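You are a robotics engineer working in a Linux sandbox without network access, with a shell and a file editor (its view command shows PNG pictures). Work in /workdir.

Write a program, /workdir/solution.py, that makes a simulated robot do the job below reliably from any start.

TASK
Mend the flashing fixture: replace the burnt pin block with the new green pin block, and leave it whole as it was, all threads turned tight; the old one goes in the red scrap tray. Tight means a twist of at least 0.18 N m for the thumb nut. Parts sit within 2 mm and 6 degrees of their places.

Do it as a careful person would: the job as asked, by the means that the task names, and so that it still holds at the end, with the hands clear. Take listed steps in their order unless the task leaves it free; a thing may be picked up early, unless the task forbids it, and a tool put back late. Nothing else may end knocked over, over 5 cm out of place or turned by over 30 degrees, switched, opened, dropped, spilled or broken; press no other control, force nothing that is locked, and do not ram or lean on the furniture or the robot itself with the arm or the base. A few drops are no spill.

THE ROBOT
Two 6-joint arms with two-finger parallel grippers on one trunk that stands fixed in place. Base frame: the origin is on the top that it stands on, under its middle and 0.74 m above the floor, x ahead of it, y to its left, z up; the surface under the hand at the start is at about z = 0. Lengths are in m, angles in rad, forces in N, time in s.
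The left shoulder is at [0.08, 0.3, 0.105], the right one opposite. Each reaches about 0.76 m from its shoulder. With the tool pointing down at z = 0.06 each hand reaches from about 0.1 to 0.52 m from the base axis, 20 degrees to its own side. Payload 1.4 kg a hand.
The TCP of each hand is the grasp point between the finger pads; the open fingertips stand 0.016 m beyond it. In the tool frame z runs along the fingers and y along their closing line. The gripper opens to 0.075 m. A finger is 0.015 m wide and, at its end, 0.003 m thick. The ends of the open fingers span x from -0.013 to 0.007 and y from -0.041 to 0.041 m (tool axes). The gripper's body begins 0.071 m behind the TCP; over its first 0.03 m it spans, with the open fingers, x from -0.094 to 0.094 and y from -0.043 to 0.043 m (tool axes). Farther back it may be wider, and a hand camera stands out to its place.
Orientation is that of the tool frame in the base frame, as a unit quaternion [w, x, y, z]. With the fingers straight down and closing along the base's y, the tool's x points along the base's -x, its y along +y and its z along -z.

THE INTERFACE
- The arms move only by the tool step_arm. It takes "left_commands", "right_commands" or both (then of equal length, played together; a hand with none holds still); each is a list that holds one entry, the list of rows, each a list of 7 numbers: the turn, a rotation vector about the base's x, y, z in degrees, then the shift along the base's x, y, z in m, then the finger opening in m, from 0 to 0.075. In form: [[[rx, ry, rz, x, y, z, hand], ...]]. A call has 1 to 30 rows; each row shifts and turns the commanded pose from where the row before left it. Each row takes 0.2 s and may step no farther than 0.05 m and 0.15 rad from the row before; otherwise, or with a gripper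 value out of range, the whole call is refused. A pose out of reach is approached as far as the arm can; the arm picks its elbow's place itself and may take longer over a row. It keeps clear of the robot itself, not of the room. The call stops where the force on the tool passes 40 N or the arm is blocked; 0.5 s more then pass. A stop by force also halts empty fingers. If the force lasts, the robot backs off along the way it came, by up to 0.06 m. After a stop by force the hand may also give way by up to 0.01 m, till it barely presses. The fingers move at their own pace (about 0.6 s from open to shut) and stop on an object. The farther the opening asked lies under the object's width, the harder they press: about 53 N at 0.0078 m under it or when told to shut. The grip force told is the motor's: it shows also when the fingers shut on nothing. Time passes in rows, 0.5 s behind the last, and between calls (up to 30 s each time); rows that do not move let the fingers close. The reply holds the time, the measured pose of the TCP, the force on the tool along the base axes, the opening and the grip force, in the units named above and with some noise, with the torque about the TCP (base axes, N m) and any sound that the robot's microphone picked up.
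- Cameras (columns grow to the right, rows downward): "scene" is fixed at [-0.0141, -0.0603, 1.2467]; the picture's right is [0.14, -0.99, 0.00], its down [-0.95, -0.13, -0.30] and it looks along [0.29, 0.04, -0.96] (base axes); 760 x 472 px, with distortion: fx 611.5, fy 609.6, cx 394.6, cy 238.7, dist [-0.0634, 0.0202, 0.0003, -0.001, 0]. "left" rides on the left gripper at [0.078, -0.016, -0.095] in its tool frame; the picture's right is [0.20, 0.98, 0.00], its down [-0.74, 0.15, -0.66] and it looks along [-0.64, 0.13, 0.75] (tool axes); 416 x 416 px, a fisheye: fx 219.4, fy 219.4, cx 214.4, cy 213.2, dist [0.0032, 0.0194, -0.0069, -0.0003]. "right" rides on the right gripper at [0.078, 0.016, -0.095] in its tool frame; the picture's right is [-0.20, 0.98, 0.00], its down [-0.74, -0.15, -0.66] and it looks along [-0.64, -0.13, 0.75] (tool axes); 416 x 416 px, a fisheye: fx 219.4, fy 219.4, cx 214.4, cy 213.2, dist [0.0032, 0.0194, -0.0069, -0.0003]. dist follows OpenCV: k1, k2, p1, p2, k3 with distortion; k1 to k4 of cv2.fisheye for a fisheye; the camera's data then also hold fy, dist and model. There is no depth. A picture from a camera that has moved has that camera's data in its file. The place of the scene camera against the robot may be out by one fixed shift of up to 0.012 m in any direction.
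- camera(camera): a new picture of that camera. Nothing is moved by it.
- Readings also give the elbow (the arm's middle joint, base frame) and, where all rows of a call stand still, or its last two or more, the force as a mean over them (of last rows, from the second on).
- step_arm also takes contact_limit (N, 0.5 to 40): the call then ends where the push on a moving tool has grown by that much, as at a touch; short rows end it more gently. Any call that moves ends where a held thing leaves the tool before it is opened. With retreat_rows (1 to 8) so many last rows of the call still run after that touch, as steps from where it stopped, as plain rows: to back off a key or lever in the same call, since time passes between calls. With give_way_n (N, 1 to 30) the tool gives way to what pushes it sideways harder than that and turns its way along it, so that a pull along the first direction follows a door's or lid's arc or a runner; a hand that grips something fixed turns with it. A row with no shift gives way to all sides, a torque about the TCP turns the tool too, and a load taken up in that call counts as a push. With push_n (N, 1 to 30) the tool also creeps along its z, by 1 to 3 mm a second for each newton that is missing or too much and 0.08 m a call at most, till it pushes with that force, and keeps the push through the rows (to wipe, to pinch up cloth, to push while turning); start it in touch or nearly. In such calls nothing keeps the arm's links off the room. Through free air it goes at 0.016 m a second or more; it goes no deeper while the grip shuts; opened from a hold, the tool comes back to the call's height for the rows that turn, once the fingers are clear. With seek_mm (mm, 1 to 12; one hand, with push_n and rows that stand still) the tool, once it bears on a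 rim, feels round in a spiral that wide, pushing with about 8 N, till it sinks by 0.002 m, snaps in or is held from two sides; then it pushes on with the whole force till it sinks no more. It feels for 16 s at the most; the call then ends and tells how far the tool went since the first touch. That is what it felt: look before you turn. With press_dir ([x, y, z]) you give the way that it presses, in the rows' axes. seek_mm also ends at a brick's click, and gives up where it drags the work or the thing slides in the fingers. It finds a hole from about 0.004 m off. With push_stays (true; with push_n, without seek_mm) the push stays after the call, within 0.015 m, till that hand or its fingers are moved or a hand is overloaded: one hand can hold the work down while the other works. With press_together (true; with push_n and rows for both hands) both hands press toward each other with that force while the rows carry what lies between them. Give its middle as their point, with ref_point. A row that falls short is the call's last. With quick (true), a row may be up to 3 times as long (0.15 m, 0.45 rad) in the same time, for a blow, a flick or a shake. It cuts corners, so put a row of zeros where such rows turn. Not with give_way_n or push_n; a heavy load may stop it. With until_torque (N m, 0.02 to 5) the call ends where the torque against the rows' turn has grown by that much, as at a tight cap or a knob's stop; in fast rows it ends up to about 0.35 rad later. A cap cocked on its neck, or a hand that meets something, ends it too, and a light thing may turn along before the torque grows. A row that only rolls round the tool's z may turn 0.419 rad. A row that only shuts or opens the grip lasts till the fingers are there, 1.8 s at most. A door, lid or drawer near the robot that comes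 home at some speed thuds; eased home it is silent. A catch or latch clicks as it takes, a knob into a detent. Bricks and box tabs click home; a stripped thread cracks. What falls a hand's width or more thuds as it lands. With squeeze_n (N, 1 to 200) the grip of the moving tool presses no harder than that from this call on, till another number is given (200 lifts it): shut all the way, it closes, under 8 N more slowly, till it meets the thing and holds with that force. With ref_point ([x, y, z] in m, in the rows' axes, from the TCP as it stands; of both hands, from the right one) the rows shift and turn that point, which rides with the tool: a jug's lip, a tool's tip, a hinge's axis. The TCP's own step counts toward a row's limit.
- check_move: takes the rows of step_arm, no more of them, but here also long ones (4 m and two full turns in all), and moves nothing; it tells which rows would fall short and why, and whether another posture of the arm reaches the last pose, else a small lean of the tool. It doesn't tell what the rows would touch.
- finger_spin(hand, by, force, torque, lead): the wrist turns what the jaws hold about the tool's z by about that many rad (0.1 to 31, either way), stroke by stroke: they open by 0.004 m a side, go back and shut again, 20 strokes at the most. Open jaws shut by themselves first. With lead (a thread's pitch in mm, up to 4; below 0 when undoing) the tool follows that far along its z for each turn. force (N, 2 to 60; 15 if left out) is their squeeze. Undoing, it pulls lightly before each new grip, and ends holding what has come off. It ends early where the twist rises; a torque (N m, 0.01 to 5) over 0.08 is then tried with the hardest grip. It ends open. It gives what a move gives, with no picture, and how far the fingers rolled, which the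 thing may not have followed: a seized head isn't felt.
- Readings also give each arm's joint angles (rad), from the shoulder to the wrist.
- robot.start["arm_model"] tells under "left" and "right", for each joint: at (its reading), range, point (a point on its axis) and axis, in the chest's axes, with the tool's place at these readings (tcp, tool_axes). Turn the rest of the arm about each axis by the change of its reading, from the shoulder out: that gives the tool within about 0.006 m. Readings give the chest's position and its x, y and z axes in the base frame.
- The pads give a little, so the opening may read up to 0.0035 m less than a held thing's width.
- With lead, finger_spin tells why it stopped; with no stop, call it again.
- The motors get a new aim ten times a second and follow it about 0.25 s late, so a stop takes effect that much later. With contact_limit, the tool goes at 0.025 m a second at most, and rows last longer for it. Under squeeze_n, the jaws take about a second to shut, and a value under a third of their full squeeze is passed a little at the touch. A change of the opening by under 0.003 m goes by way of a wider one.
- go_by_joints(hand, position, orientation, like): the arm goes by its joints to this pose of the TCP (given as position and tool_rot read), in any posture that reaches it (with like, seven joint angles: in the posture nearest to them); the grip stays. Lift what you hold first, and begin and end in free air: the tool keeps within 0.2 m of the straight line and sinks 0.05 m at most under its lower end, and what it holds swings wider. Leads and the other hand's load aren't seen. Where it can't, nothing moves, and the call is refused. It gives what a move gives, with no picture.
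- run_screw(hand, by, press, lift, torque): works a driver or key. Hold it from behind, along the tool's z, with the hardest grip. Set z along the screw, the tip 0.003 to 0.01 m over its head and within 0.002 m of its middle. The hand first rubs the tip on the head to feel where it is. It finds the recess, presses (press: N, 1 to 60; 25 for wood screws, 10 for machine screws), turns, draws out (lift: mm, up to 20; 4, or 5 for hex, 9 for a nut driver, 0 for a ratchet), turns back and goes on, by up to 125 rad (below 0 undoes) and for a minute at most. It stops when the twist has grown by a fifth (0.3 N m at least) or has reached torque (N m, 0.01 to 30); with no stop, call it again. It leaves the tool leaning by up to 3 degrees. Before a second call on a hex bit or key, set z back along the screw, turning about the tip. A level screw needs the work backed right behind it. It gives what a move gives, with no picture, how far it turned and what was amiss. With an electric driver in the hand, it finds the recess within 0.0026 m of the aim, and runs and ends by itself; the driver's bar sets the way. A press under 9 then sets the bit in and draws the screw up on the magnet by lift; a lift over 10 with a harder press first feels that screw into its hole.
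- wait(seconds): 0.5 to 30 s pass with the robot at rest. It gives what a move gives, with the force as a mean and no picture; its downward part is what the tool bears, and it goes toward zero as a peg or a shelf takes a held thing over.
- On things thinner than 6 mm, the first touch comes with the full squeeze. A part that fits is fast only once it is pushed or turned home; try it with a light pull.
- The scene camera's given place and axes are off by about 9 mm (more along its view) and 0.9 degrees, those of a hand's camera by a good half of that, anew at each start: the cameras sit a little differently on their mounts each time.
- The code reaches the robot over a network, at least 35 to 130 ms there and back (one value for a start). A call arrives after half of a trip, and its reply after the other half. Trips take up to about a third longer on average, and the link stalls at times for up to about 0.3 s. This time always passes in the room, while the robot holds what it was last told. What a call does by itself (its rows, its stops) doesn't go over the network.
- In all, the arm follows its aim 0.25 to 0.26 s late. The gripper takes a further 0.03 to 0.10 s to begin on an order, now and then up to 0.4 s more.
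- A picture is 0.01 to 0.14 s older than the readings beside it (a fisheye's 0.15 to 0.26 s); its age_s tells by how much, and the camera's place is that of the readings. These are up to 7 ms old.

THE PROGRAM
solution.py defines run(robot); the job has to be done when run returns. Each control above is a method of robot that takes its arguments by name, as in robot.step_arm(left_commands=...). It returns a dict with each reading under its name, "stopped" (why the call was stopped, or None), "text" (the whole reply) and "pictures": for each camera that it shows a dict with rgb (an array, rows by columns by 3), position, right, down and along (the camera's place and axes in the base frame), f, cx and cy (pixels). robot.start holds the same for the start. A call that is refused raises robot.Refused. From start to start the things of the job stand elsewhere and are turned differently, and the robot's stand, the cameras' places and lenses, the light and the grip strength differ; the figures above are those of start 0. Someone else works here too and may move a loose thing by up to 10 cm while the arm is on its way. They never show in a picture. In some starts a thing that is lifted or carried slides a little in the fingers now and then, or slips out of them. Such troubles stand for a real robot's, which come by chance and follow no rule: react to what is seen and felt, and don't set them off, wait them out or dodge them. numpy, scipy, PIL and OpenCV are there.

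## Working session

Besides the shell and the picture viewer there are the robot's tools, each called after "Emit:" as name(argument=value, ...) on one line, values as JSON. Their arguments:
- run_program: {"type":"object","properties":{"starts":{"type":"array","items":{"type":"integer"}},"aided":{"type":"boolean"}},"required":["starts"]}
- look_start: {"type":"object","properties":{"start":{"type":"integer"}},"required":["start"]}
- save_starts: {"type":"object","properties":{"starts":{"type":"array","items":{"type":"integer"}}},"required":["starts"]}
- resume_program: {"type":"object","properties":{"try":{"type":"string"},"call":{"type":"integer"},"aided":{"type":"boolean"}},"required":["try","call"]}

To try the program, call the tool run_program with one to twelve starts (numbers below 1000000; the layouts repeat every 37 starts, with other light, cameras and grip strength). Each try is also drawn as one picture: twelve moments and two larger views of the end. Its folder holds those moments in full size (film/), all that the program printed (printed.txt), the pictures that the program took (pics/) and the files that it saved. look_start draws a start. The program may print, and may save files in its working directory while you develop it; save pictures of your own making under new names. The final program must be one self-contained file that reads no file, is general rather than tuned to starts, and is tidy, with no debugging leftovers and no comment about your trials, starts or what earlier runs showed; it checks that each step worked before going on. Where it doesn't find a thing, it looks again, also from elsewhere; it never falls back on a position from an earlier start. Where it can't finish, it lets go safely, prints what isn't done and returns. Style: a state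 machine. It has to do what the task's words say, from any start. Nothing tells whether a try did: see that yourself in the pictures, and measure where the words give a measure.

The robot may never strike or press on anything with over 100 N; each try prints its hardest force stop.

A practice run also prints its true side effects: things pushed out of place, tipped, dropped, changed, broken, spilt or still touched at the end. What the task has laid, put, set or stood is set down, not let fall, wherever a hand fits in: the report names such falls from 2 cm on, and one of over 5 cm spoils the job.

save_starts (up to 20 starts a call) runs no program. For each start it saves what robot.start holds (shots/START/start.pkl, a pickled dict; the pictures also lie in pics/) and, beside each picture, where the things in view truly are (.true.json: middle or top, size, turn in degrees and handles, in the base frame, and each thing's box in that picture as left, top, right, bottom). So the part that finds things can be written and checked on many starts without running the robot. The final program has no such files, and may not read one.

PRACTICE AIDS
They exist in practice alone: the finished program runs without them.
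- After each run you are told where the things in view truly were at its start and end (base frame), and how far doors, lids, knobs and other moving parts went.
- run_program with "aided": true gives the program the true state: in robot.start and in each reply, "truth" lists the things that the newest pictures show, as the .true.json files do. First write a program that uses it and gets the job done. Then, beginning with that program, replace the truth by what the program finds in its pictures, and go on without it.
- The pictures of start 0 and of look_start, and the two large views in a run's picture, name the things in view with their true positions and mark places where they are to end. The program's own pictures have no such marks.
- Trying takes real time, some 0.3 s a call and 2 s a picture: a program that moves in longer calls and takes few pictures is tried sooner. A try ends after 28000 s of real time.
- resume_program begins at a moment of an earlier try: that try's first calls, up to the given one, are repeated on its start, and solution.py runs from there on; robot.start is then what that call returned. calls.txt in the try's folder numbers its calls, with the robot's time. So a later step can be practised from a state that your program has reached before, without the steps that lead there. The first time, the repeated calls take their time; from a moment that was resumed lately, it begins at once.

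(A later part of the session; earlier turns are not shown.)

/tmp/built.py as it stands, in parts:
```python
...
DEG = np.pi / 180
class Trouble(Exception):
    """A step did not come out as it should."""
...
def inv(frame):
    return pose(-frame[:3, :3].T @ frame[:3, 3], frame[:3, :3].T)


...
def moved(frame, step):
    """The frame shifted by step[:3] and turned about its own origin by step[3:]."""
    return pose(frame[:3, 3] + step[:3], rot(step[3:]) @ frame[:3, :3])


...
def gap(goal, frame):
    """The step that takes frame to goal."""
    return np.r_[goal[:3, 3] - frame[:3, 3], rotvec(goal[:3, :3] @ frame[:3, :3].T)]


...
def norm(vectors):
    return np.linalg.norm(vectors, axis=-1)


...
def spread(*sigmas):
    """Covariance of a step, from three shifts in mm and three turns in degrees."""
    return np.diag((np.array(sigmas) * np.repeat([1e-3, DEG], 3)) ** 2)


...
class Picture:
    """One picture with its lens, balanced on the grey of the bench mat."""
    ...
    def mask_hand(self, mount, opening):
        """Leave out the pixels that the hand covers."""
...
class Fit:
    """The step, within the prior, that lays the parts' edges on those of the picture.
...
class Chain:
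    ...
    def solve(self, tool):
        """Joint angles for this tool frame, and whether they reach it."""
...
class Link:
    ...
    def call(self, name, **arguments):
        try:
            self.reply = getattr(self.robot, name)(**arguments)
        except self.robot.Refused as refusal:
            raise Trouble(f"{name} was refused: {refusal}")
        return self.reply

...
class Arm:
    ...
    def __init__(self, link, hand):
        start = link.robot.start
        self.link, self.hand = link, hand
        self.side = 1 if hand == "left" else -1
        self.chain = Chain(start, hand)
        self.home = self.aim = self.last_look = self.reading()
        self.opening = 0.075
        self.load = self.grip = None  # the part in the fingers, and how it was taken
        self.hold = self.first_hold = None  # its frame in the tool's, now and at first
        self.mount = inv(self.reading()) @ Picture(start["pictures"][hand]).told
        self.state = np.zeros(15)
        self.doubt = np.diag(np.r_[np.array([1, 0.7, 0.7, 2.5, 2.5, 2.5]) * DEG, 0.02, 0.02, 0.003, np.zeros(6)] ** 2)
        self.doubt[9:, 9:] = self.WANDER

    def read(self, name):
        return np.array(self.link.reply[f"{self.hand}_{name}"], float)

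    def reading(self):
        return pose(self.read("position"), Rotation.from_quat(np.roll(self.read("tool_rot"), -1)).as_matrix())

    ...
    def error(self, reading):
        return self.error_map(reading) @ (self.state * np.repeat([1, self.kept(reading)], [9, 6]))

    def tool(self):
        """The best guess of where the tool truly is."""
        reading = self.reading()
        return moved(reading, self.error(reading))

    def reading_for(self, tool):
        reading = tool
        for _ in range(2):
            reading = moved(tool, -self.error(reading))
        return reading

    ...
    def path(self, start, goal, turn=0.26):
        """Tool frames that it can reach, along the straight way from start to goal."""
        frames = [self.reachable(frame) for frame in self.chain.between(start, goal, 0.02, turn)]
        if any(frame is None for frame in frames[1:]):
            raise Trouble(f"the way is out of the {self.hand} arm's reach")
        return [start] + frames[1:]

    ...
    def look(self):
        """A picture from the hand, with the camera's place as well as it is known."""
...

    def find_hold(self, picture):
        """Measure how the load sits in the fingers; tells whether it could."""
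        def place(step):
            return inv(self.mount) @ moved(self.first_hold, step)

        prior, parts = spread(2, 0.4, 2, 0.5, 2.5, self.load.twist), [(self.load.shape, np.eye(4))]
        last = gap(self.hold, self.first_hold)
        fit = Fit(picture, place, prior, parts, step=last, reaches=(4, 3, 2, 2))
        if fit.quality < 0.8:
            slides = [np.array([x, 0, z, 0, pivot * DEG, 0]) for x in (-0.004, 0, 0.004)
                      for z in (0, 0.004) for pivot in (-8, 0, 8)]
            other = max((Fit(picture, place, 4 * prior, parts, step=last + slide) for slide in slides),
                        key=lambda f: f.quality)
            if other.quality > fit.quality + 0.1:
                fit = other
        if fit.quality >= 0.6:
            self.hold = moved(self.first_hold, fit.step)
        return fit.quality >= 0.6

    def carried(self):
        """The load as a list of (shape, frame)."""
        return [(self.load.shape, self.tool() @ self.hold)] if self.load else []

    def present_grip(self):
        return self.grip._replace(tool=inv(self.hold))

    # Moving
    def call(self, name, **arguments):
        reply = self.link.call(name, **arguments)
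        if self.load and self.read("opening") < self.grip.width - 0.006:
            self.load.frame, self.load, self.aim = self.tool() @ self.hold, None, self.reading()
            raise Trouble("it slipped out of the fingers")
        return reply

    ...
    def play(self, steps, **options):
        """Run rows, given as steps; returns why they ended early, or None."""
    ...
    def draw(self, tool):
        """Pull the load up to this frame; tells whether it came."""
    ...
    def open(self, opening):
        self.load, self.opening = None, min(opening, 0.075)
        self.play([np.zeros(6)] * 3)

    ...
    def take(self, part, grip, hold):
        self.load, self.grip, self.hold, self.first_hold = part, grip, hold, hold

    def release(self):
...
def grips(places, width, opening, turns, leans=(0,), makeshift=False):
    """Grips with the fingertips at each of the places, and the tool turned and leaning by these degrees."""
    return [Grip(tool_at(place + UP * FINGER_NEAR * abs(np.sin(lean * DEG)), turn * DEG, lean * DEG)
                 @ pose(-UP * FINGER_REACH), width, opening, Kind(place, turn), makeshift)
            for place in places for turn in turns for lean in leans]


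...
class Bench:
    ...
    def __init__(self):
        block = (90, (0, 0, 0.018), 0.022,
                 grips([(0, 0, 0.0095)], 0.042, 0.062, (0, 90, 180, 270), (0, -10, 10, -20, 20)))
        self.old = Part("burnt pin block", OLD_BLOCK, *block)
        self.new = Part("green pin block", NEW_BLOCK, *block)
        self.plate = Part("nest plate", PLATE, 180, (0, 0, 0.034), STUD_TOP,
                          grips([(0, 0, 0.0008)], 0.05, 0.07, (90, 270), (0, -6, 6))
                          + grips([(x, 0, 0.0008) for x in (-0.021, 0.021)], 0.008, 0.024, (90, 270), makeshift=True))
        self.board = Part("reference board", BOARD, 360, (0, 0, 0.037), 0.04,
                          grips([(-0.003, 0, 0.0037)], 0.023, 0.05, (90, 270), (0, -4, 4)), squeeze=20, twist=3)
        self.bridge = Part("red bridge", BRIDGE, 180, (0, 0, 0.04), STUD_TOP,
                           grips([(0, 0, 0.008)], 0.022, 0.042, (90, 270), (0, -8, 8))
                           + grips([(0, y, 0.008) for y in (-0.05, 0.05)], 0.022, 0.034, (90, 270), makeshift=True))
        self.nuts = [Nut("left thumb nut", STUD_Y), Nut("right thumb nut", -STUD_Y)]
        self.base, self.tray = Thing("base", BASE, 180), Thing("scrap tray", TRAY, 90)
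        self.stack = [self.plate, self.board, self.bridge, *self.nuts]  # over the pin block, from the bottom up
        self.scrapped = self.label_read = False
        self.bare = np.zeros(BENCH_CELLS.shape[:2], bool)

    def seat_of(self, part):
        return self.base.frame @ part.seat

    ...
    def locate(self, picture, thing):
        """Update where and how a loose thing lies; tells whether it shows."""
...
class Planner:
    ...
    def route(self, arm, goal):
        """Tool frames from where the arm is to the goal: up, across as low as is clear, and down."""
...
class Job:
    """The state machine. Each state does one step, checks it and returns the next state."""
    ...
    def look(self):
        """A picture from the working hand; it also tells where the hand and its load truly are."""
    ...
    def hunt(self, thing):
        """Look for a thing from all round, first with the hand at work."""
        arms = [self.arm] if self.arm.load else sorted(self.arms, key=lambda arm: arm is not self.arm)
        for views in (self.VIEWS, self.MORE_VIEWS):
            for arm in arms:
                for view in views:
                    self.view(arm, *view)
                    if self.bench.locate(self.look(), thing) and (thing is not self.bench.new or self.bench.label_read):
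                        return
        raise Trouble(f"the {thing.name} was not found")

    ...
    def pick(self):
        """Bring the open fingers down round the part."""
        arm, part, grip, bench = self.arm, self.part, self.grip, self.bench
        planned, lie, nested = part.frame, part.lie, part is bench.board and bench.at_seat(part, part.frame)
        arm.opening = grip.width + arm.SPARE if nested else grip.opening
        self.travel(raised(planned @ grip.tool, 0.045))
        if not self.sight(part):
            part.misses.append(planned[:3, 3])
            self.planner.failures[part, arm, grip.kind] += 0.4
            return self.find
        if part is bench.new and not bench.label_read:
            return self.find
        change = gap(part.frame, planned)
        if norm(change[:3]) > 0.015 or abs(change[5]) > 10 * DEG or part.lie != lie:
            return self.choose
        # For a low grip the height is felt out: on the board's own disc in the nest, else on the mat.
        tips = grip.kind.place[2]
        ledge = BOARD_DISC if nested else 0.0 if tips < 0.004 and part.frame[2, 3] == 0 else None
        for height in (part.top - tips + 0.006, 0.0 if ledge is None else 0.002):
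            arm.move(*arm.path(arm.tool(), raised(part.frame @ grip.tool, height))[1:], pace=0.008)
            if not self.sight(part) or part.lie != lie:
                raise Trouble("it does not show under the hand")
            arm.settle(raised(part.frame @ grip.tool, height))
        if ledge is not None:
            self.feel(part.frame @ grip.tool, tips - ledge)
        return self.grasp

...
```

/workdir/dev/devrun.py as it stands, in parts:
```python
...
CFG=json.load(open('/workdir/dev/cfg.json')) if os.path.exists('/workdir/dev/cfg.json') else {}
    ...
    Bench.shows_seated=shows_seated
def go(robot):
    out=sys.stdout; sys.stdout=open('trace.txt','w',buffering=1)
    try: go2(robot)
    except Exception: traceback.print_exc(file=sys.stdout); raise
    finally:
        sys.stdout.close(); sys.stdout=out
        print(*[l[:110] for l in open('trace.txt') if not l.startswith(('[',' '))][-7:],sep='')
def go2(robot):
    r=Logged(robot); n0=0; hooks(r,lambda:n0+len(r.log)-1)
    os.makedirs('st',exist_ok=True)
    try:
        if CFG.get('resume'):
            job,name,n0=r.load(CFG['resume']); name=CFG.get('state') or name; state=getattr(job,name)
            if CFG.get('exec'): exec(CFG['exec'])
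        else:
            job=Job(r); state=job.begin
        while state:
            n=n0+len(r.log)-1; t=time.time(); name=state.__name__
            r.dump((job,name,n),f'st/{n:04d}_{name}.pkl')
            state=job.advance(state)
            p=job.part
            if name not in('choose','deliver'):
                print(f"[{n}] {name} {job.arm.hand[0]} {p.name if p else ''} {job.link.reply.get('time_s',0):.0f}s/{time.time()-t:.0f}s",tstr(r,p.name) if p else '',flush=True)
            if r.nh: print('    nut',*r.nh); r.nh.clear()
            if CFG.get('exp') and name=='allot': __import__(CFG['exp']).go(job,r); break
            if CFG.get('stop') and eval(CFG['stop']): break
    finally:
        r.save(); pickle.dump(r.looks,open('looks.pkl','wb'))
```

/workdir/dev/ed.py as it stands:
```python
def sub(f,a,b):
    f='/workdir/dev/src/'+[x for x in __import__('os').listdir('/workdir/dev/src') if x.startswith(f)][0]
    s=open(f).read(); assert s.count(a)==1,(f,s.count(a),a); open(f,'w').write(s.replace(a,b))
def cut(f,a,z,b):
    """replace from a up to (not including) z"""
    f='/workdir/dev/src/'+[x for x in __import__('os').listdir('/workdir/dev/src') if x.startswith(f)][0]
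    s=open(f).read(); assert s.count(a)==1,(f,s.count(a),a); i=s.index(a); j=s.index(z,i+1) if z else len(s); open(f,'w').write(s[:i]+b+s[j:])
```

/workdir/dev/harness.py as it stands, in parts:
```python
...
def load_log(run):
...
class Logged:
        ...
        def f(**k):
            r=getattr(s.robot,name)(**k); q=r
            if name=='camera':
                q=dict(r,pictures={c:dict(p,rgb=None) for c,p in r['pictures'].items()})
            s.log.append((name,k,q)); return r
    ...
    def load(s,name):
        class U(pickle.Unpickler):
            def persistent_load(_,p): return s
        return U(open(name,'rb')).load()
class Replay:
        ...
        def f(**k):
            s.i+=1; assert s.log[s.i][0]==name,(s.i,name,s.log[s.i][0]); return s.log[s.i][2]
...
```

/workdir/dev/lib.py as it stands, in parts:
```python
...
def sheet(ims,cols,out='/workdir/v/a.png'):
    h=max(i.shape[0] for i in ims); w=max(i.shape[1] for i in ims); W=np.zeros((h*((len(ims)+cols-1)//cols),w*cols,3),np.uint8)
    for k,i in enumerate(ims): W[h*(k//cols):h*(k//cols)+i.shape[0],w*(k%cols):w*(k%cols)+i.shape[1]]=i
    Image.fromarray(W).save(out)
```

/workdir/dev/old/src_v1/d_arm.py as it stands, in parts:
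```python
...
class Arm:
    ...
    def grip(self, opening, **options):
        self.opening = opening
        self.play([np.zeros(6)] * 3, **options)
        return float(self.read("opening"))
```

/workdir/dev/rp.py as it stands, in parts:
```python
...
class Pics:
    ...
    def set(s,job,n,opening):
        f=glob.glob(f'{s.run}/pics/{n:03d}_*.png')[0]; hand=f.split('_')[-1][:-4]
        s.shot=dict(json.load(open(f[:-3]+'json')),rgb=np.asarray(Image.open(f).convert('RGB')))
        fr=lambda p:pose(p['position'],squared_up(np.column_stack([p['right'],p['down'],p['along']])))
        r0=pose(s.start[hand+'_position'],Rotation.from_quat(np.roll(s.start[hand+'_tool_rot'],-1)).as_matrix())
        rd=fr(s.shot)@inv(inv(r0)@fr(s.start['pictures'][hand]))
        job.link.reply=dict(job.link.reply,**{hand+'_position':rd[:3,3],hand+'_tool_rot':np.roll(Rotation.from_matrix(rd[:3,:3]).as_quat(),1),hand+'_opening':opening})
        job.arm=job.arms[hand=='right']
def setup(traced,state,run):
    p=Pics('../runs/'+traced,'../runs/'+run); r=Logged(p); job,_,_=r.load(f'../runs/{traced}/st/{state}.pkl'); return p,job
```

```bash
cd /workdir/dev; cat > t23.py <<'E'
from rp import *
p,job=setup('033_start92','0276_seat','032_start92'); b=job.bench; a=job.arms[0]
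ns=[326,328,332,338,341,348,352,355,361,368,371,376,381,384,391,397,400,406,409,413,416,419,425,431,435,440,444,447,452,458,465,468,473,476,481,485,489,494,498]
ims=[]
tb=Arm.take_bearings
def take(self,*x,**k): self.f=tb(self,*x,**k); return self.f
Arm.take_bearings=take
for n in ns:
    p.set(job,n,.0405); pic=job.look(); off=gap(a.tool()@a.hold,b.seat_of(b.new)); e=a.error(a.reading()); j=a.chain.solve(a.reading())[0]
    print(n,'off',(off[:3]*1000).round(1),(off[3:]/DEG).round(1),'err',(e[:3]*1000).round(1),(e[3:]/DEG).round(1),'hold',(gap(a.hold,a.first_hold)[[0,2,4]]*[1000,1000,57]).round(1),f'q{a.f.quality:.2f}',j[2].round(2))
    if n in(338,348,361,371): ims.append(draw(pic,[a.f],2)[100:560,60:760])
sheet(ims,2)
E
python3 t23.py
```

```text
326 off [-58.6 180.1  -8.2] [-0.1  0.  30.3] err [ -8.8 -10.1   3.1] [ 0.4 -0.9  0.6] hold [ 1.2 -0.5  0.4] q1.00 2.03
328 off [ 0.3  3.6 15.1] [ 0.5 -0.5 -0.4] err [-5.7 -7.6  1.1] [ 0.2 -1.4  0.9] hold [2.  5.  0.3] q0.93 0.99
332 off [-0.1 -0.6 10.7] [-0.4 -1.6  0.5] err [-5.8 -8.   0.2] [ 0.2 -1.5  0.7] hold [ 2.8  2.2 -1.1] q0.91 1.01
338 off [-1.7 -0.5  4.9] [-0.1  2.3 -0.4] err [-5.6 -8.5 -0.6] [ 0.2 -1.5  0.7] hold [3.3 3.1 1.1] q0.92 0.97
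341 off [-1.9  0.4  7.8] [ 0.1 -3.  -0.2] err [-6.  -8.6 -0.7] [ 0.2 -1.4  0.7] hold [ 4.6  2.3 -2.2] q0.90 1.01
348 off [ 1.5 -1.7 10.6] [-0.4 -0.2  0.1] err [-5.7 -8.7  0.3] [ 0.1 -1.5  0.7] hold [ 3.   1.3 -1.6] q0.90 0.93
352 off [ 3.3 -0.8  5.1] [-0.7 -2.7 -0.6] err [-5.8 -8.9  0.1] [ 0.  -1.6  0.7] hold [ 0.7  5.2 -4. ] q0.90 0.95
355 off [ 3.7 -1.5 19.5] [-0.9 -1.2 -0.4] err [ -5.1 -10.2   1.4] [-0.1 -1.7  0.6] hold [ 0.9  5.1 -3.6] q0.88 0.86
361 off [-2.9  1.   9.5] [0.3 3.  0.5] err [-5.9 -9.2 -0.6] [ 0.1 -1.7  0.5] hold [ 4.1  1.3 -0.6] q0.91 0.88
368 off [3.5 0.6 7.2] [ 0.  -2.7  0.3] err [-5.4 -8.5  0.5] [ 0.1 -1.7  0.8] hold [ 2.   3.1 -2.7] q0.91 0.97
371 off [ 0.9 -0.3  6.5] [ 0.4 -1.4 -0.5] err [-6.2 -9.1  0.5] [ 0.1 -1.7  0.6] hold [ 0.9  4.9 -3.7] q0.91 0.9
376 off [-1.4 -0.1  3.4] [-0.4  1.2  0.1] err [-5.1 -8.  -0.8] [ 0.1 -1.7  0.8] hold [ 2.3  3.1 -2.6] q0.88 0.9
381 off [-1.8 -0.5  4.9] [-0.3  1.8 -0.2] err [-4.8 -7.9 -0.1] [ 0.1 -1.7  0.9] hold [ 3.1  2.2 -0.9] q0.88 0.92
384 off [-0.2  0.5 13.8] [ 0.4 -1.6 -1.3] err [-6.  -7.7 -0.6] [ 0.2 -1.6  0.8] hold [ 1.2  4.8 -2.6] q0.91 0.91
391 off [-3.8 -1.5 10.8] [ 0.2  3.3 -0.1] err [-6.6 -9.1 -0.5] [ 0.2 -1.6  0.5] hold [ 5.7 -0.6  1.7] q0.92 0.94
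397 off [3.9 0.3 6.4] [-0.2 -2.8  0.2] err [-6.1 -8.4  0.1] [ 0.2 -1.6  0.7] hold [ 2.1  3.5 -1.8] q0.93 1.0
400 off [-4.7 -1.2 14.1] [0.7 4.6 0.5] err [-6.1 -9.4  0.1] [ 0.1 -1.7  0.6] hold [ 5.5 -0.2  1.6] q0.94 0.88
406 off [6.5 4.3 6.5] [ 0.4 -4.5 -0.3] err [-5.4 -8.6  1. ] [ 0.1 -1.7  0.8] hold [ 1.2  5.  -2.4] q0.90 1.03
409 off [5.  3.8 7.2] [-0.2 -0.8  0.4] err [-5.5 -8.2  0.2] [ 0.1 -1.7  0.8] hold [ 2.5  3.4 -0.1] q0.91 1.0
413 off [ 5.8  6.9 22.1] [ 0.7 -2.4 -0.2] err [-5.8 -7.7  0.5] [ 0.2 -1.7  0.8] hold [ 2.3  3.6 -0.2] q0.94 0.97
416 off [1.  0.6 7.3] [-0.1 -0.4 -0.1] err [-5.2 -7.6  0.4] [ 0.2 -1.7  0.8] hold [ 1.7  4.6 -0.6] q0.93 0.98
419 off [-3.5 -1.6 11.7] [ 0.2 -1.2  0.6] err [-5.8 -8.5 -0.1] [ 0.1 -1.7  0.7] hold [ 4.9  1.1 -2. ] q0.90 0.96
425 off [4.7 0.7 6.7] [-0.7 -1.1  0.2] err [-4.8 -8.2  0.8] [ 0.  -1.7  0.8] hold [ 1.9  3.  -2.7] q0.87 0.94
431 off [-2.2 -0.2  6.7] [ 0.2  1.5 -0.1] err [-5.3 -8.3  0.4] [ 0.1 -1.7  0.7] hold [ 2.9  2.2 -1.4] q0.93 0.91
435 off [-1.4 -0.5  4.3] [-0.5  1.  -0. ] err [-4.6 -8.   0. ] [ 0.  -1.7  0.9] hold [ 2.6  2.4 -1.6] q0.89 0.94
440 off [-1.  -0.6  3.1] [-0.4  0.6  0.1] err [-4.4 -7.8  0. ] [ 0.  -1.7  0.9] hold [ 2.1  3.  -1.8] q0.93 0.94
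444 off [-1.  -0.6  3. ] [-0.3  0.6  0.2] err [-4.4 -7.8 -0.1] [-0.  -1.8  0.8] hold [ 1.9  3.3 -1.9] q0.94 0.94
447 off [-2.1 -3.4 20.2] [-0.7  1.6  0.1] err [-4.7 -8.5 -0.1] [-0.  -1.7  0.8] hold [ 1.9  3.5 -1.7] q0.91 0.84
452 off [-3.9 -1.5 10.9] [0.4 3.4 0.4] err [-5.8 -8.2 -0.8] [ 0.2 -1.6  0.7] hold [4.6 0.4 0.8] q0.90 0.91
458 off [3.6 0.9 5.8] [-0.6 -4.1 -0.1] err [-5.9 -8.2  0.7] [ 0.1 -1.6  0.8] hold [ 1.2  3.9 -3.2] q0.91 1.02
465 off [-2.7 -0.2  7.7] [0.  2.2 0.4] err [-6.5 -9.  -0.9] [ 0.2 -1.6  0.5] hold [ 2.6  2.6 -1.2] q0.91 0.9
468 off [1.  0.9 7.8] [-0.1 -0.8  0.1] err [-5.9 -8.2 -0.7] [ 0.2 -1.6  0.7] hold [ 1.8  3.5 -1.9] q0.91 0.95
473 off [ 2.8 -1.8  8.1] [-0.5 -2.8  0.1] err [-5.1 -8.2 -0.1] [ 0.2 -1.7  0.8] hold [ 2.3  1.5 -3.2] q0.89 0.98
476 off [ 4.7 -2.  17.5] [-0.9 -0.3  0. ] err [-5.7 -9.6  0.1] [ 0.1 -1.6  0.7] hold [ 1.9  3.5 -1.8] q0.88 0.88
481 off [0.5 1.6 7. ] [ 0.4 -0.5  0.1] err [-5.9 -8.4 -0.1] [ 0.2 -1.6  0.7] hold [ 2.   3.3 -1.8] q0.94 0.95
485 off [ 0.3 -0.2  8. ] [-0.2 -0.3  0.1] err [-6.5 -9.  -0. ] [ 0.2 -1.7  0.6] hold [ 1.9  3.5 -1.9] q0.93 0.94
489 off [-1.4 -0.5  4. ] [-0.6  1.4  0.4] err [-4.8 -8.2  0.1] [ 0.1 -1.7  0.9] hold [ 2.7  2.4 -1.2] q0.90 0.95
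494 off [-0.6 -0.6  3.1] [-0.3 -0.5 -0.2] err [-5.1 -8.3 -0. ] [ 0.1 -1.7  0.8] hold [ 2.1  3.2 -1.5] q0.92 0.98
498 off [-0.5 -0.4  2.4] [-0.7  0.1 -0.4] err [-4.9 -7.6 -0.1] [ 0.1 -1.7  0.9] hold [ 2.   3.4 -1.2] q0.93 0.98
```

```bash
cd /workdir/dev; cat > t24.py <<'E'
from lib import *
from harness import *
class R:
    start=None
def carries(run):
    looks=pickle.load(open(run+'/looks.pkl','rb')); out=[]
    for f in sorted(glob.glob(run+'/st/*_grasp.pkl')):
        n0=int(f.split('/')[-1][:4]); ds=[g for g in sorted(glob.glob(run+'/st/*_deliver.pkl')) if int(g.split('/')[-1][:4])>n0]
        if not ds or int(ds[0].split('/')[-1][:4])>n0+14: continue
        job,_,n=Logged(R()).load(ds[0]); seq=[]
        for l in looks:
            if l['n']>=n:
                if not l['load']: break
                seq.append(l)
        if seq: out.append((job,seq))
    return out
if __name__=='__main__':
    J={}
    for run in sorted(x for p in('027','031','033') for x in glob.glob(f'/workdir/runs/{p}_*')):
        for job,seq in carries(run):
            if len(seq)<4: continue
            g=np.array([gap(l['hold'],job.arm.first_hold)[[0,2,4,5]]*[1e3,1e3,57.3,57.3] for l in seq])
            J.setdefault(job.part.name[-9:],[]).append((run[-7:],g))
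    for k,v in J.items():
        d=np.vstack([np.diff(g[:-1],axis=0) for _,g in v]); f=np.array([g[0] for _,g in v])
        print(k,len(v),'first mean',f.mean(0),'sd',f.std(0),'step rms',np.sqrt((d**2).mean(0)),'max',np.abs(d).max(0))
    for r,g in J['pin block']: print(r,' '.join(f'({x[0]:.1f},{x[1]:.1f},{x[2]:.0f})' for x in g[:9]))
E
python3 t24.py
```

```text
Traceback (most recent call last):
  File "/workdir/dev/t24.py", line 20, in <module>
    for job,seq in carries(run):
                   ~~~~~~~^^^^^
  File "/workdir/dev/t24.py", line 10, in carries
    job,_,n=Logged(R()).load(ds[0]); seq=[]
            ~~~~~~^^^^^
  File "/workdir/dev/harness.py", line 14, in __init__
    s.robot=robot; s.start=robot.start; s.Refused=robot.Refused; s.log=[('start',{},robot.start)]
                                                  ^^^^^^^^^^^^^
AttributeError: 'R' object has no attribute 'Refused'
```

```bash
cd /workdir/dev; sed -i 's/^    start=None$/    start=Refused=None/' t24.py; python3 t24.py
```

```text
pin block 26 first mean [ 0.53 -0.17  0.06  0.01] sd [0.41 1.02 0.4  0.12] step rms [0.25 0.47 0.59 0.05] max [0.75 2.21 3.5  0.16]
est plate 24 first mean [ 0.42 -1.    0.14  0.04] sd [0.6  0.27 0.15 0.22] step rms [0.07 0.36 0.23 0.03] max [0.26 3.08 1.7  0.22]
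nce board 28 first mean [ 0.22 -0.58 -0.18  0.26] sd [1.02 0.49 0.48 0.51] step rms [0.16 0.31 0.42 0.27] max [0.71 2.11 1.82 1.03]
ed bridge 23 first mean [ 0.18 -0.52 -0.15  0.04] sd [0.41 0.66 0.6  0.19] step rms [0.3  0.5  0.35 0.1 ] max [1.01 2.34 1.34 0.43]
thumb nut 46 first mean [ 0.15 -0.27  0.22 -0.  ] sd [0.61 0.49 0.41 0.  ] step rms [0.12 0.25 0.27 0.  ] max [0.48 2.25 1.12 0.  ]
_start1 (0.5,-0.3,-0) (0.8,-0.5,0) (0.8,-0.6,0) (0.9,-0.9,-0) (0.0,0.1,-0)
start42 (-0.2,-0.2,-1) (0.4,-0.9,-0) (0.5,-0.9,-0) (0.5,-1.0,-0) (-0.1,-0.4,-1)
start49 (0.7,-0.6,-0) (1.0,-1.0,-0) (0.5,0.2,-2) (0.6,0.1,-2) (1.0,-0.3,-2)
start50 (0.2,0.1,-0) (0.5,0.2,0) (0.8,-0.3,0) (0.3,-0.0,-0)
start51 (1.5,-0.6,-0) (1.6,-0.5,0) (1.8,-0.9,0) (1.5,-0.7,0)
start52 (0.3,-0.2,-0) (0.6,-0.2,0) (0.8,-0.4,1) (0.9,-1.2,0) (0.8,-0.5,1) (0.9,-0.5,1) (0.4,-0.2,0)
start54 (0.3,-0.7,0) (0.6,-1.1,-0) (0.6,-1.1,-0) (0.7,-1.3,-0) (0.7,-1.3,-0) (0.7,-1.3,-0) (0.3,-0.9,-0)
start55 (0.8,-0.2,-0) (1.0,-0.3,-0) (1.2,-0.7,-0) (1.2,-0.7,-0)
start56 (0.1,-0.6,-0) (0.4,-0.8,-0) (0.4,-0.9,-0) (0.5,-1.0,-0) (0.1,-0.7,-0)
start57 (0.2,-0.1,-1) (0.5,-0.1,0) (0.9,-0.8,0) (0.9,-1.1,-0) (-0.2,0.0,3)
start58 (0.5,-0.6,0) (0.4,-0.2,0) (0.8,-1.0,0) (-0.4,-0.2,-1)
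start59 (0.8,-0.9,1) (1.0,-1.3,-0) (0.9,-1.3,-0) (1.1,-1.4,0) (0.8,-1.2,-0)
start60 (0.7,-0.2,0) (1.1,-0.6,0) (0.9,-0.4,0) (1.0,-1.4,-1) (0.5,-0.1,0)
start61 (0.1,-0.8,1) (-0.0,-0.6,0) (-0.0,-0.7,0) (0.0,-0.7,0) (-0.5,-0.3,-0)
start62 (0.6,-0.1,-0) (1.0,-0.5,-0) (1.3,-0.9,0) (0.2,-0.4,3)
start63 (0.7,-0.5,-0) (0.8,-0.7,-0) (0.9,-0.7,-0) (0.9,-0.7,0) (0.5,-0.4,-0)
start74 (-0.0,0.0,-0) (0.1,0.0,-0) (0.2,-0.2,-0) (-0.9,0.2,3)
start75 (0.6,-0.5,-0) (0.8,-0.5,0) (1.0,-0.9,0) (-0.3,0.4,-1)
start76 (1.7,-0.2,-0) (2.1,-0.6,0) (2.3,-1.1,-0) (1.3,-0.2,2)
start77 (0.4,-0.5,0) (0.5,-0.4,0) (0.7,-1.0,0) (0.6,-0.6,1) (-0.2,0.2,-0)
start78 (0.8,-0.7,-0) (1.0,-1.1,-1) (1.0,-1.1,-1) (1.1,-1.2,-1) (1.0,-1.2,-1) (0.4,-0.5,-1)
start79 (1.0,4.8,1) (1.8,3.8,2) (1.6,3.9,1) (1.4,2.9,-0) (0.3,4.9,-1)
start80 (0.2,-0.5,0) (1.0,1.7,0) (0.7,2.0,-0) (0.8,1.8,0) (0.7,2.0,0)
start91 (0.5,-0.5,0) (0.7,-0.7,-0) (0.9,-1.0,-0) (0.9,-1.0,-0) (0.0,-0.2,-1)
start87 (0.4,-0.2,0) (0.3,0.4,-3) (0.5,0.1,-3) (0.3,0.4,-3)
start92 (0.3,-0.0,0) (0.4,-0.1,0) (0.7,-0.6,0) (-0.1,0.3,-1)
```

```bash
cd /workdir/dev; cat > t25.py <<'E'
from t24 import *
import rp
def fh(self,picture,sx,sz):
    def place(step): return inv(self.mount) @ moved(self.first_hold, step)
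    prior, parts = spread(sx, 0.4, sz, 0.5, 2.5, self.load.twist), [(self.load.shape, np.eye(4))]
    last = gap(self.hold, self.first_hold)
    fit = Fit(picture, place, prior, parts, step=last, reaches=(4, 3, 2, 2))
    if fit.quality < 0.8:
        slides = [np.array([x, 0, z, 0, pivot * DEG, 0]) for x in (-0.004, 0, 0.004) for z in (0, 0.004) for pivot in (-8, 0, 8)]
        other = max((Fit(picture, place, 4 * prior, parts, step=last + slide) for slide in slides), key=lambda f: f.quality)
        if other.quality > fit.quality + 0.1: fit = other
    if fit.quality >= 0.6: self.hold = moved(self.first_hold, fit.step)
    return np.r_[fit.step[[0,2]]*1000,fit.step[4]/DEG,fit.quality]
PR=[(2,2),(.8,3),(.5,3),(.3,3)]
p,job=rp.setup('033_start92','0276_seat','032_start92'); a=job.arms[0]
ns=[326,328,332,338,341,348,352,355,361,368,371,376,381,384,391,397,400,406,409,413,416,419]
pics=[]
for n in ns: p.set(job,n,.0405); pics.append(a.look())
for pr in PR:
    a.hold=a.first_hold; print(pr,' '.join('(%.1f,%.1f,%.0f|%.2f)'%tuple(fh(a,q,*pr)) for q in pics))
for run in sorted(x for p in('027','031','033') for x in glob.glob(f'/workdir/runs/{p}_*')):
    log=None
    for job,seq in carries(run):
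        g=np.array([gap(l['hold'],job.arm.first_hold)[[0,2]]*1e3 for l in seq])
        if np.abs(g).max()<2.2 or len(seq)<3: continue
        log=log or load_log(run); a=job.arm; pics=[]
        for l in seq[:5]:
            q=Picture(log[l['n']][2]['pictures'][l['hand']]); q.mask_hand(l['mount'],l['opening']); pics.append(q)
        print(run[-7:],job.part.name)
        for pr in PR[:3:2]:
            a.hold=a.first_hold; print('   ',pr,' '.join('(%.1f,%.1f,%.0f|%.2f)'%tuple(fh(a,q,*pr)) for q in pics))
E
python3 t25.py
```

```text
(2, 2) (1.2,-0.5,0|1.00) (2.0,5.0,0|0.96) (2.8,2.2,-1|0.75) (3.3,2.7,0|0.71) (4.7,2.1,-2|0.77) (2.0,4.8,-0|0.87) (0.8,5.1,-4|0.93) (0.9,5.1,-4|0.94) (4.1,1.3,-1|0.81) (2.0,3.1,-3|0.84) (0.9,4.9,-4|0.93) (2.3,3.1,-3|0.90) (3.1,2.2,-1|0.81) (1.2,4.8,-3|0.99) (5.7,-0.6,2|0.76) (2.1,3.5,-2|0.81) (5.3,0.0,1|0.85) (1.2,5.0,-2|0.96) (2.5,3.4,-0|0.81) (2.3,3.6,-0|0.85) (1.7,4.6,-1|0.97) (4.8,1.1,-2|0.90)
(0.8, 3) (0.7,0.1,-0|1.00) (1.6,5.6,0|0.99) (1.6,4.2,-2|0.87) (2.0,5.1,0|0.91) (1.7,5.4,0|0.99) (1.1,5.6,-1|0.83) (0.9,5.0,-4|0.88) (0.9,5.1,-3|0.97) (0.8,5.0,-4|0.83) (1.0,4.5,-4|0.96) (0.9,5.0,-3|0.99) (1.0,4.8,-4|0.91) (1.3,4.8,-3|0.91) (1.0,5.2,-3|0.99) (1.0,5.1,-3|0.97) (0.9,5.1,-3|0.94) (1.0,5.1,-3|0.99) (0.9,5.4,-3|0.94) (1.0,5.5,-1|0.93) (1.0,5.5,-1|1.00) (1.1,5.3,-1|0.97) (1.3,5.1,-1|0.94)
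(0.5, 3) (0.3,0.6,-1|0.91) (1.2,6.2,-0|1.00) (1.0,4.5,-3|0.74) (1.2,5.8,-1|0.87) (1.3,5.9,-0|0.97) (1.3,5.8,-1|0.99) (0.5,5.6,-4|0.93) (0.5,5.7,-4|0.94) (0.5,5.4,-2|0.91) (0.6,5.1,-4|0.94) (0.5,5.6,-4|0.96) (0.6,5.4,-4|0.93) (1.0,5.2,-3|0.83) (0.5,5.8,-3|0.96) (0.6,5.6,-3|0.99) (0.5,5.7,-3|0.96) (0.6,5.7,-3|0.94) (0.5,5.9,-3|0.96) (1.0,5.5,-1|0.99) (0.5,6.2,-2|0.90) (0.5,6.2,-2|0.81) (0.5,6.1,-2|0.81)
(0.3, 3) (0.1,0.8,-1|0.83) (0.5,7.1,-1|0.96) (0.4,5.0,-4|0.57) (0.1,6.9,-2|0.46) (0.4,7.2,-1|0.83) (0.5,6.8,-1|0.93) (0.2,5.9,-4|0.99) (0.2,6.1,-4|0.90) (0.3,5.7,-4|0.96) (0.5,5.2,-5|0.97) (0.4,5.6,-4|0.96) (0.2,5.9,-4|0.96) (0.1,6.0,-4|0.64) (0.2,6.2,-4|0.91) (0.2,6.1,-4|0.97) (0.2,6.1,-4|0.90) (0.2,6.2,-3|0.90) (0.2,6.2,-3|0.91) (0.5,6.2,-2|0.94) (0.2,6.6,-2|0.87) (0.6,6.1,-2|0.97) (0.6,6.1,-2|0.99)
start59 reference boardTraceback (most recent call last):
  File "/workdir/dev/t25.py", line 31, in <module>
    a.hold=a.first_hold; print('   ',pr,' '.join('(%.1f,%.1f,%.0f|%.2f)'%tuple(fh(a,q,*pr)) for q in pics))
                                        ~~~~~~~~^^^^^^^^^^^^^^^^^^^^^^^^^^^^^^^^^^^^^^^^^^^^^^^^^^^^^^^^^^
  File "/workdir/dev/t25.py", line 31, in <genexpr>
    a.hold=a.first_hold; print('   ',pr,' '.join('(%.1f,%.1f,%.0f|%.2f)'%tuple(fh(a,q,*pr)) for q in pics))
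                                                                               ~~^^^^^^^^^
  File "/workdir/dev/t25.py", line 5, in fh
    prior, parts = spread(sx, 0.4, sz, 0.5, 2.5, self.load.twist), [(self.load.shape, np.eye(4))]
                                                 ^^^^^^^^^^^^^^^
AttributeError: 'Part' object has no attribute 'twist'
```

```bash
cd /workdir/dev; sed -i 's/self.load.twist)/3 if "board" in self.load.name else .5)/; s/^PR=.*/PR=[(2,2),(.8,3),(1.2,3)]/; s/for pr in PR\[:3:2\]/for pr in PR/; s/^for pr in PR:$/for pr in []:/' t25.py; python3 t25.py
```

```text
start59 reference board
    (2, 2) (3.4,-1.1,-2|0.81) (2.7,1.0,-1|0.77) (2.7,1.0,-1|0.75) (2.6,1.1,-1|0.75) (2.4,0.7,-1|0.72)
    (0.8, 3) (1.7,1.4,-4|0.75) (1.4,3.2,-2|0.82) (1.5,3.0,-1|0.82) (1.5,3.1,-1|0.82) (1.6,1.4,-3|0.76)
    (1.2, 3) (2.7,-0.2,-3|0.85) (1.5,3.2,-1|0.77) (1.6,3.1,-1|0.77) (1.6,3.0,-1|0.80) (1.5,2.5,-1|0.70)
start75 red bridge
    (2, 2) (-0.3,0.3,0|0.97) (0.2,2.6,-1|0.92) (0.0,3.1,-2|0.87) (0.1,2.6,-1|0.89) (0.1,2.6,-1|0.89)
    (0.8, 3) (-0.2,0.3,0|0.97) (0.2,2.9,-1|0.92) (-0.0,3.5,-2|0.88) (0.1,2.8,-2|0.88) (0.1,2.7,-2|0.89)
    (1.2, 3) (-0.3,0.3,0|0.97) (0.2,2.9,-1|0.91) (-0.1,3.5,-2|0.88) (0.1,2.8,-2|0.88) (0.1,2.7,-2|0.89)
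start75 right thumb nut
    (2, 2) (0.4,-0.0,0|1.00) (0.9,2.2,1|0.97) (0.9,2.1,0|0.92) (0.9,2.2,-0|1.00)
    (0.8, 3) (0.2,0.2,0|1.00) (0.3,3.0,0|0.94) (0.3,2.9,-0|0.92) (0.3,3.0,-1|0.97)
    (1.2, 3) (0.3,0.1,0|1.00) (0.4,2.8,0|0.94) (0.5,2.7,0|0.92) (0.5,2.8,-0|0.97)
start76 green pin block
    (2, 2) (1.7,-0.2,-0|0.98) (2.1,-0.6,0|1.00) (2.3,-1.1,-0|0.97) (1.3,-0.2,2|0.94)
    (0.8, 3) (1.1,0.5,-1|0.91) (0.9,0.7,-1|0.81) (2.3,-1.2,-0|0.97) (0.2,1.3,-2|0.72)
    (1.2, 3) (1.4,0.1,-0|0.95) (1.6,0.0,-0|0.94) (1.9,-0.9,-1|0.98) (0.4,1.1,-2|0.69)
start79 green pin block
    (2, 2) (1.0,4.8,1|0.78) (1.8,3.8,2|0.87) (1.6,3.9,1|0.85) (1.4,2.9,-0|0.75) (0.3,4.9,-1|0.72)
    (0.8, 3) (0.6,5.3,1|0.78) (0.7,5.4,1|0.96) (0.7,5.3,1|0.85) (0.7,3.9,-1|0.76) (-0.1,5.8,-1|0.82)
    (1.2, 3) (0.8,5.2,1|0.78) (1.1,4.9,1|0.91) (0.9,5.0,1|0.85) (1.0,3.5,-1|0.75) (-0.1,5.8,-1|0.84)
start79 red bridge
    (2, 2) (0.7,-1.3,-1|0.97) (1.3,-2.2,-0|0.93) (1.3,-2.2,-0|0.98) (1.2,-2.2,-0|1.00) (1.0,-1.6,-1|0.96)
    (0.8, 3) (0.6,-1.3,-1|0.96) (1.2,-2.2,-0|0.94) (1.2,-2.2,-0|0.98) (1.2,-2.2,-0|1.00) (1.0,-1.6,-1|0.96)
    (1.2, 3) (0.6,-1.4,-1|0.97) (1.2,-2.2,-0|0.93) (1.2,-2.3,-0|0.98) (1.2,-2.3,-0|0.99) (1.0,-1.6,-1|0.96)
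start91 reference board
    (2, 2) (-2.2,-1.8,1|0.95) (-2.2,-1.7,-0|0.80) (-2.2,-1.7,0|0.83) (-2.1,-1.9,-0|0.84) (-2.3,-1.4,0|0.88)
    (0.8, 3) (-1.3,-3.7,0|0.92) (-1.4,-3.4,-1|0.86) (-0.9,-3.9,0|0.87) (-0.9,-3.8,0|0.84) (-0.9,-3.8,1|0.84)
    (1.2, 3) (-1.8,-2.9,-0|0.95) (-1.2,-3.4,-0|0.85) (-1.4,-3.2,-0|0.87) (-1.3,-3.2,-0|0.86) (-1.3,-3.2,0|0.89)
```

```bash
cd /workdir/dev; cat > /tmp/e2.py <<'E'
import sys; sys.path.insert(0,'/workdir/dev')
from ed import *
cut('d','    def find_hold(self, picture):','    def carried(self):','''    def find_hold(self, picture):
        """Measure how the load sits in the fingers; tells whether it could.

        Depth shows poorly, so once the hold has been seen a change is put down to a slide along the fingers.
        """
        def place(step):
            return inv(self.mount) @ moved(self.first_hold, step)

        prior = spread(0.7 if self.hold_seen else 1.5, 0.4, 3, 0.5, 2.5, self.load.twist)
        parts, last = [(self.load.shape, np.eye(4))], gap(self.hold, self.first_hold)
        fit = Fit(picture, place, prior, parts, step=last, reaches=(4, 3, 2, 2))
        if fit.quality < 0.8:
            slides = [np.array([x, 0, z, 0, pivot * DEG, 0]) for x in (-0.004, 0, 0.004)
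                      for z in (0, 0.004) for pivot in (-8, 0, 8)]
            other = max((Fit(picture, place, 4 * prior, parts, step=last + slide) for slide in slides),
                        key=lambda f: f.quality)
            if other.quality > fit.quality + 0.1:
                fit = other
        if fit.quality < 0.6:
            return False
        self.hold = moved(self.first_hold, fit.step)
        if not self.hold_seen:
            self.first_hold, self.hold_seen = moved(self.first_hold, fit.step * np.eye(6)[0]), True
        return True

''')
sub('d','''        self.hold = self.first_hold = None  # its frame in the tool's, now and at first
''','''        self.hold = self.first_hold = None  # its frame in the tool's, now and at first
        self.hold_seen = False
''')
sub('d','''        self.load, self.grip, self.hold, self.first_hold = part, grip, hold, hold
''','''        self.load, self.grip, self.hold, self.first_hold, self.hold_seen = part, grip, hold, hold, False
''')
sub('e','''(90, 270), (0, -4, 4)), squeeze=20, twist=3)''','''(90, 270), (0, -4, 4))
                          + grips([(0, 0, 0.0008)], 0.035, 0.046, range(0, 360, 30), makeshift=True),
                          squeeze=20, twist=3)''')
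sub('g','''                    if self.bench.locate(self.look(), thing) and (thing is not self.bench.new or self.bench.label_read):
''','''                    if self.bench.locate(self.look(), thing):
''')
cut('g','''        if part is bench.new and not bench.label_read:
''','''        # For a low grip''','''        change = gap(part.frame, planned)
        if norm(change[:3]) > 0.015 or abs(change[5]) > 10 * DEG or part.lie != lie:
            return self.choose
        if part is bench.new and not bench.label_read:
            raise Trouble("its label does not show from this side")
''')
E
python3 /tmp/e2.py; python3 - <<'E'
s=open('/workdir/dev/devrun.py').read()
s=s.replace("def go(robot):",'''def drops(r,N):
    """Practice only: lets loads go at random moments of their travel."""
    rng=np.random.default_rng([CFG.get('seed',0),int(abs(r.start['left_position'][0])*1e6),int(abs(r.start['right_position'][1])*1e6),int(r.start['pictures']['scene']['f']*10)])
    tv=Job.travel; seen=set()
    def travel(self,goal):
        a=self.arm
        if a.load:
            key=(a.load.name,self.visits['grasp',a.load],self.visits['unscrew',a.load])
            new=key not in seen; seen.add(key)
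            if new and rng.random()<CFG['drops'].get(a.load.name.split()[-1],0) and self.troubles[a.load]<4:
                steps=a.steps([a.reading_for(t) for t in self.planner.route(a,goal)],.025)+[np.zeros(6)]*2
                k=int(rng.integers(1,len(steps)-1)); first=max(0,k-26)
                if first: a.play(steps[:first])
                rows=a.rows(steps[first:k+2]); R=rows[a.hand+'_commands'][0]
                for row in R[k-first:]: row[6]=min(a.grip.width+.008,.075)
                a.link.call('step_arm',**rows); print(f'    [{N()}] DROP {a.load.name} row {k}/{len(steps)}')
                a.aim=a.reading(); a.play([np.zeros(6)]*5); a.play([np.zeros(6)]*5)
        return tv(self,goal)
    Job.travel=travel
def go(robot):''',1)
s=s.replace("    os.makedirs('st',exist_ok=True)","    if CFG.get('drops'): drops(r,lambda:n0+len(r.log)-1)\n    os.makedirs('st',exist_ok=True)")
s=s.replace("""print(*[l[:110] for l in open('trace.txt') if not l.startswith(('[',' '))][-7:],sep='')""","""print(*[l[:90] for l in open('trace.txt') if not l.startswith(('[',' ')) and not (CFG.get('drops') and 'slipped' in l)][-4:],sep='')""")
open('/workdir/dev/devrun.py','w').write(s)
E
echo '{"drops":{"block":0.55,"plate":0.5,"board":0.5,"bridge":0.5,"nut":0.0},"stop":"(job.bench.scrapped and job.bench.bridge.seated) or sum(n for p,n in job.troubles.items())>=22 or max(job.troubles.values(),default=0)>=7 or max(job.visits.values())>=12"}' > cfg.json; python3 -c "import lib"; python3 -m pyflakes /tmp/built.py
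```

```text
python3.13: No module named pyflakes
```

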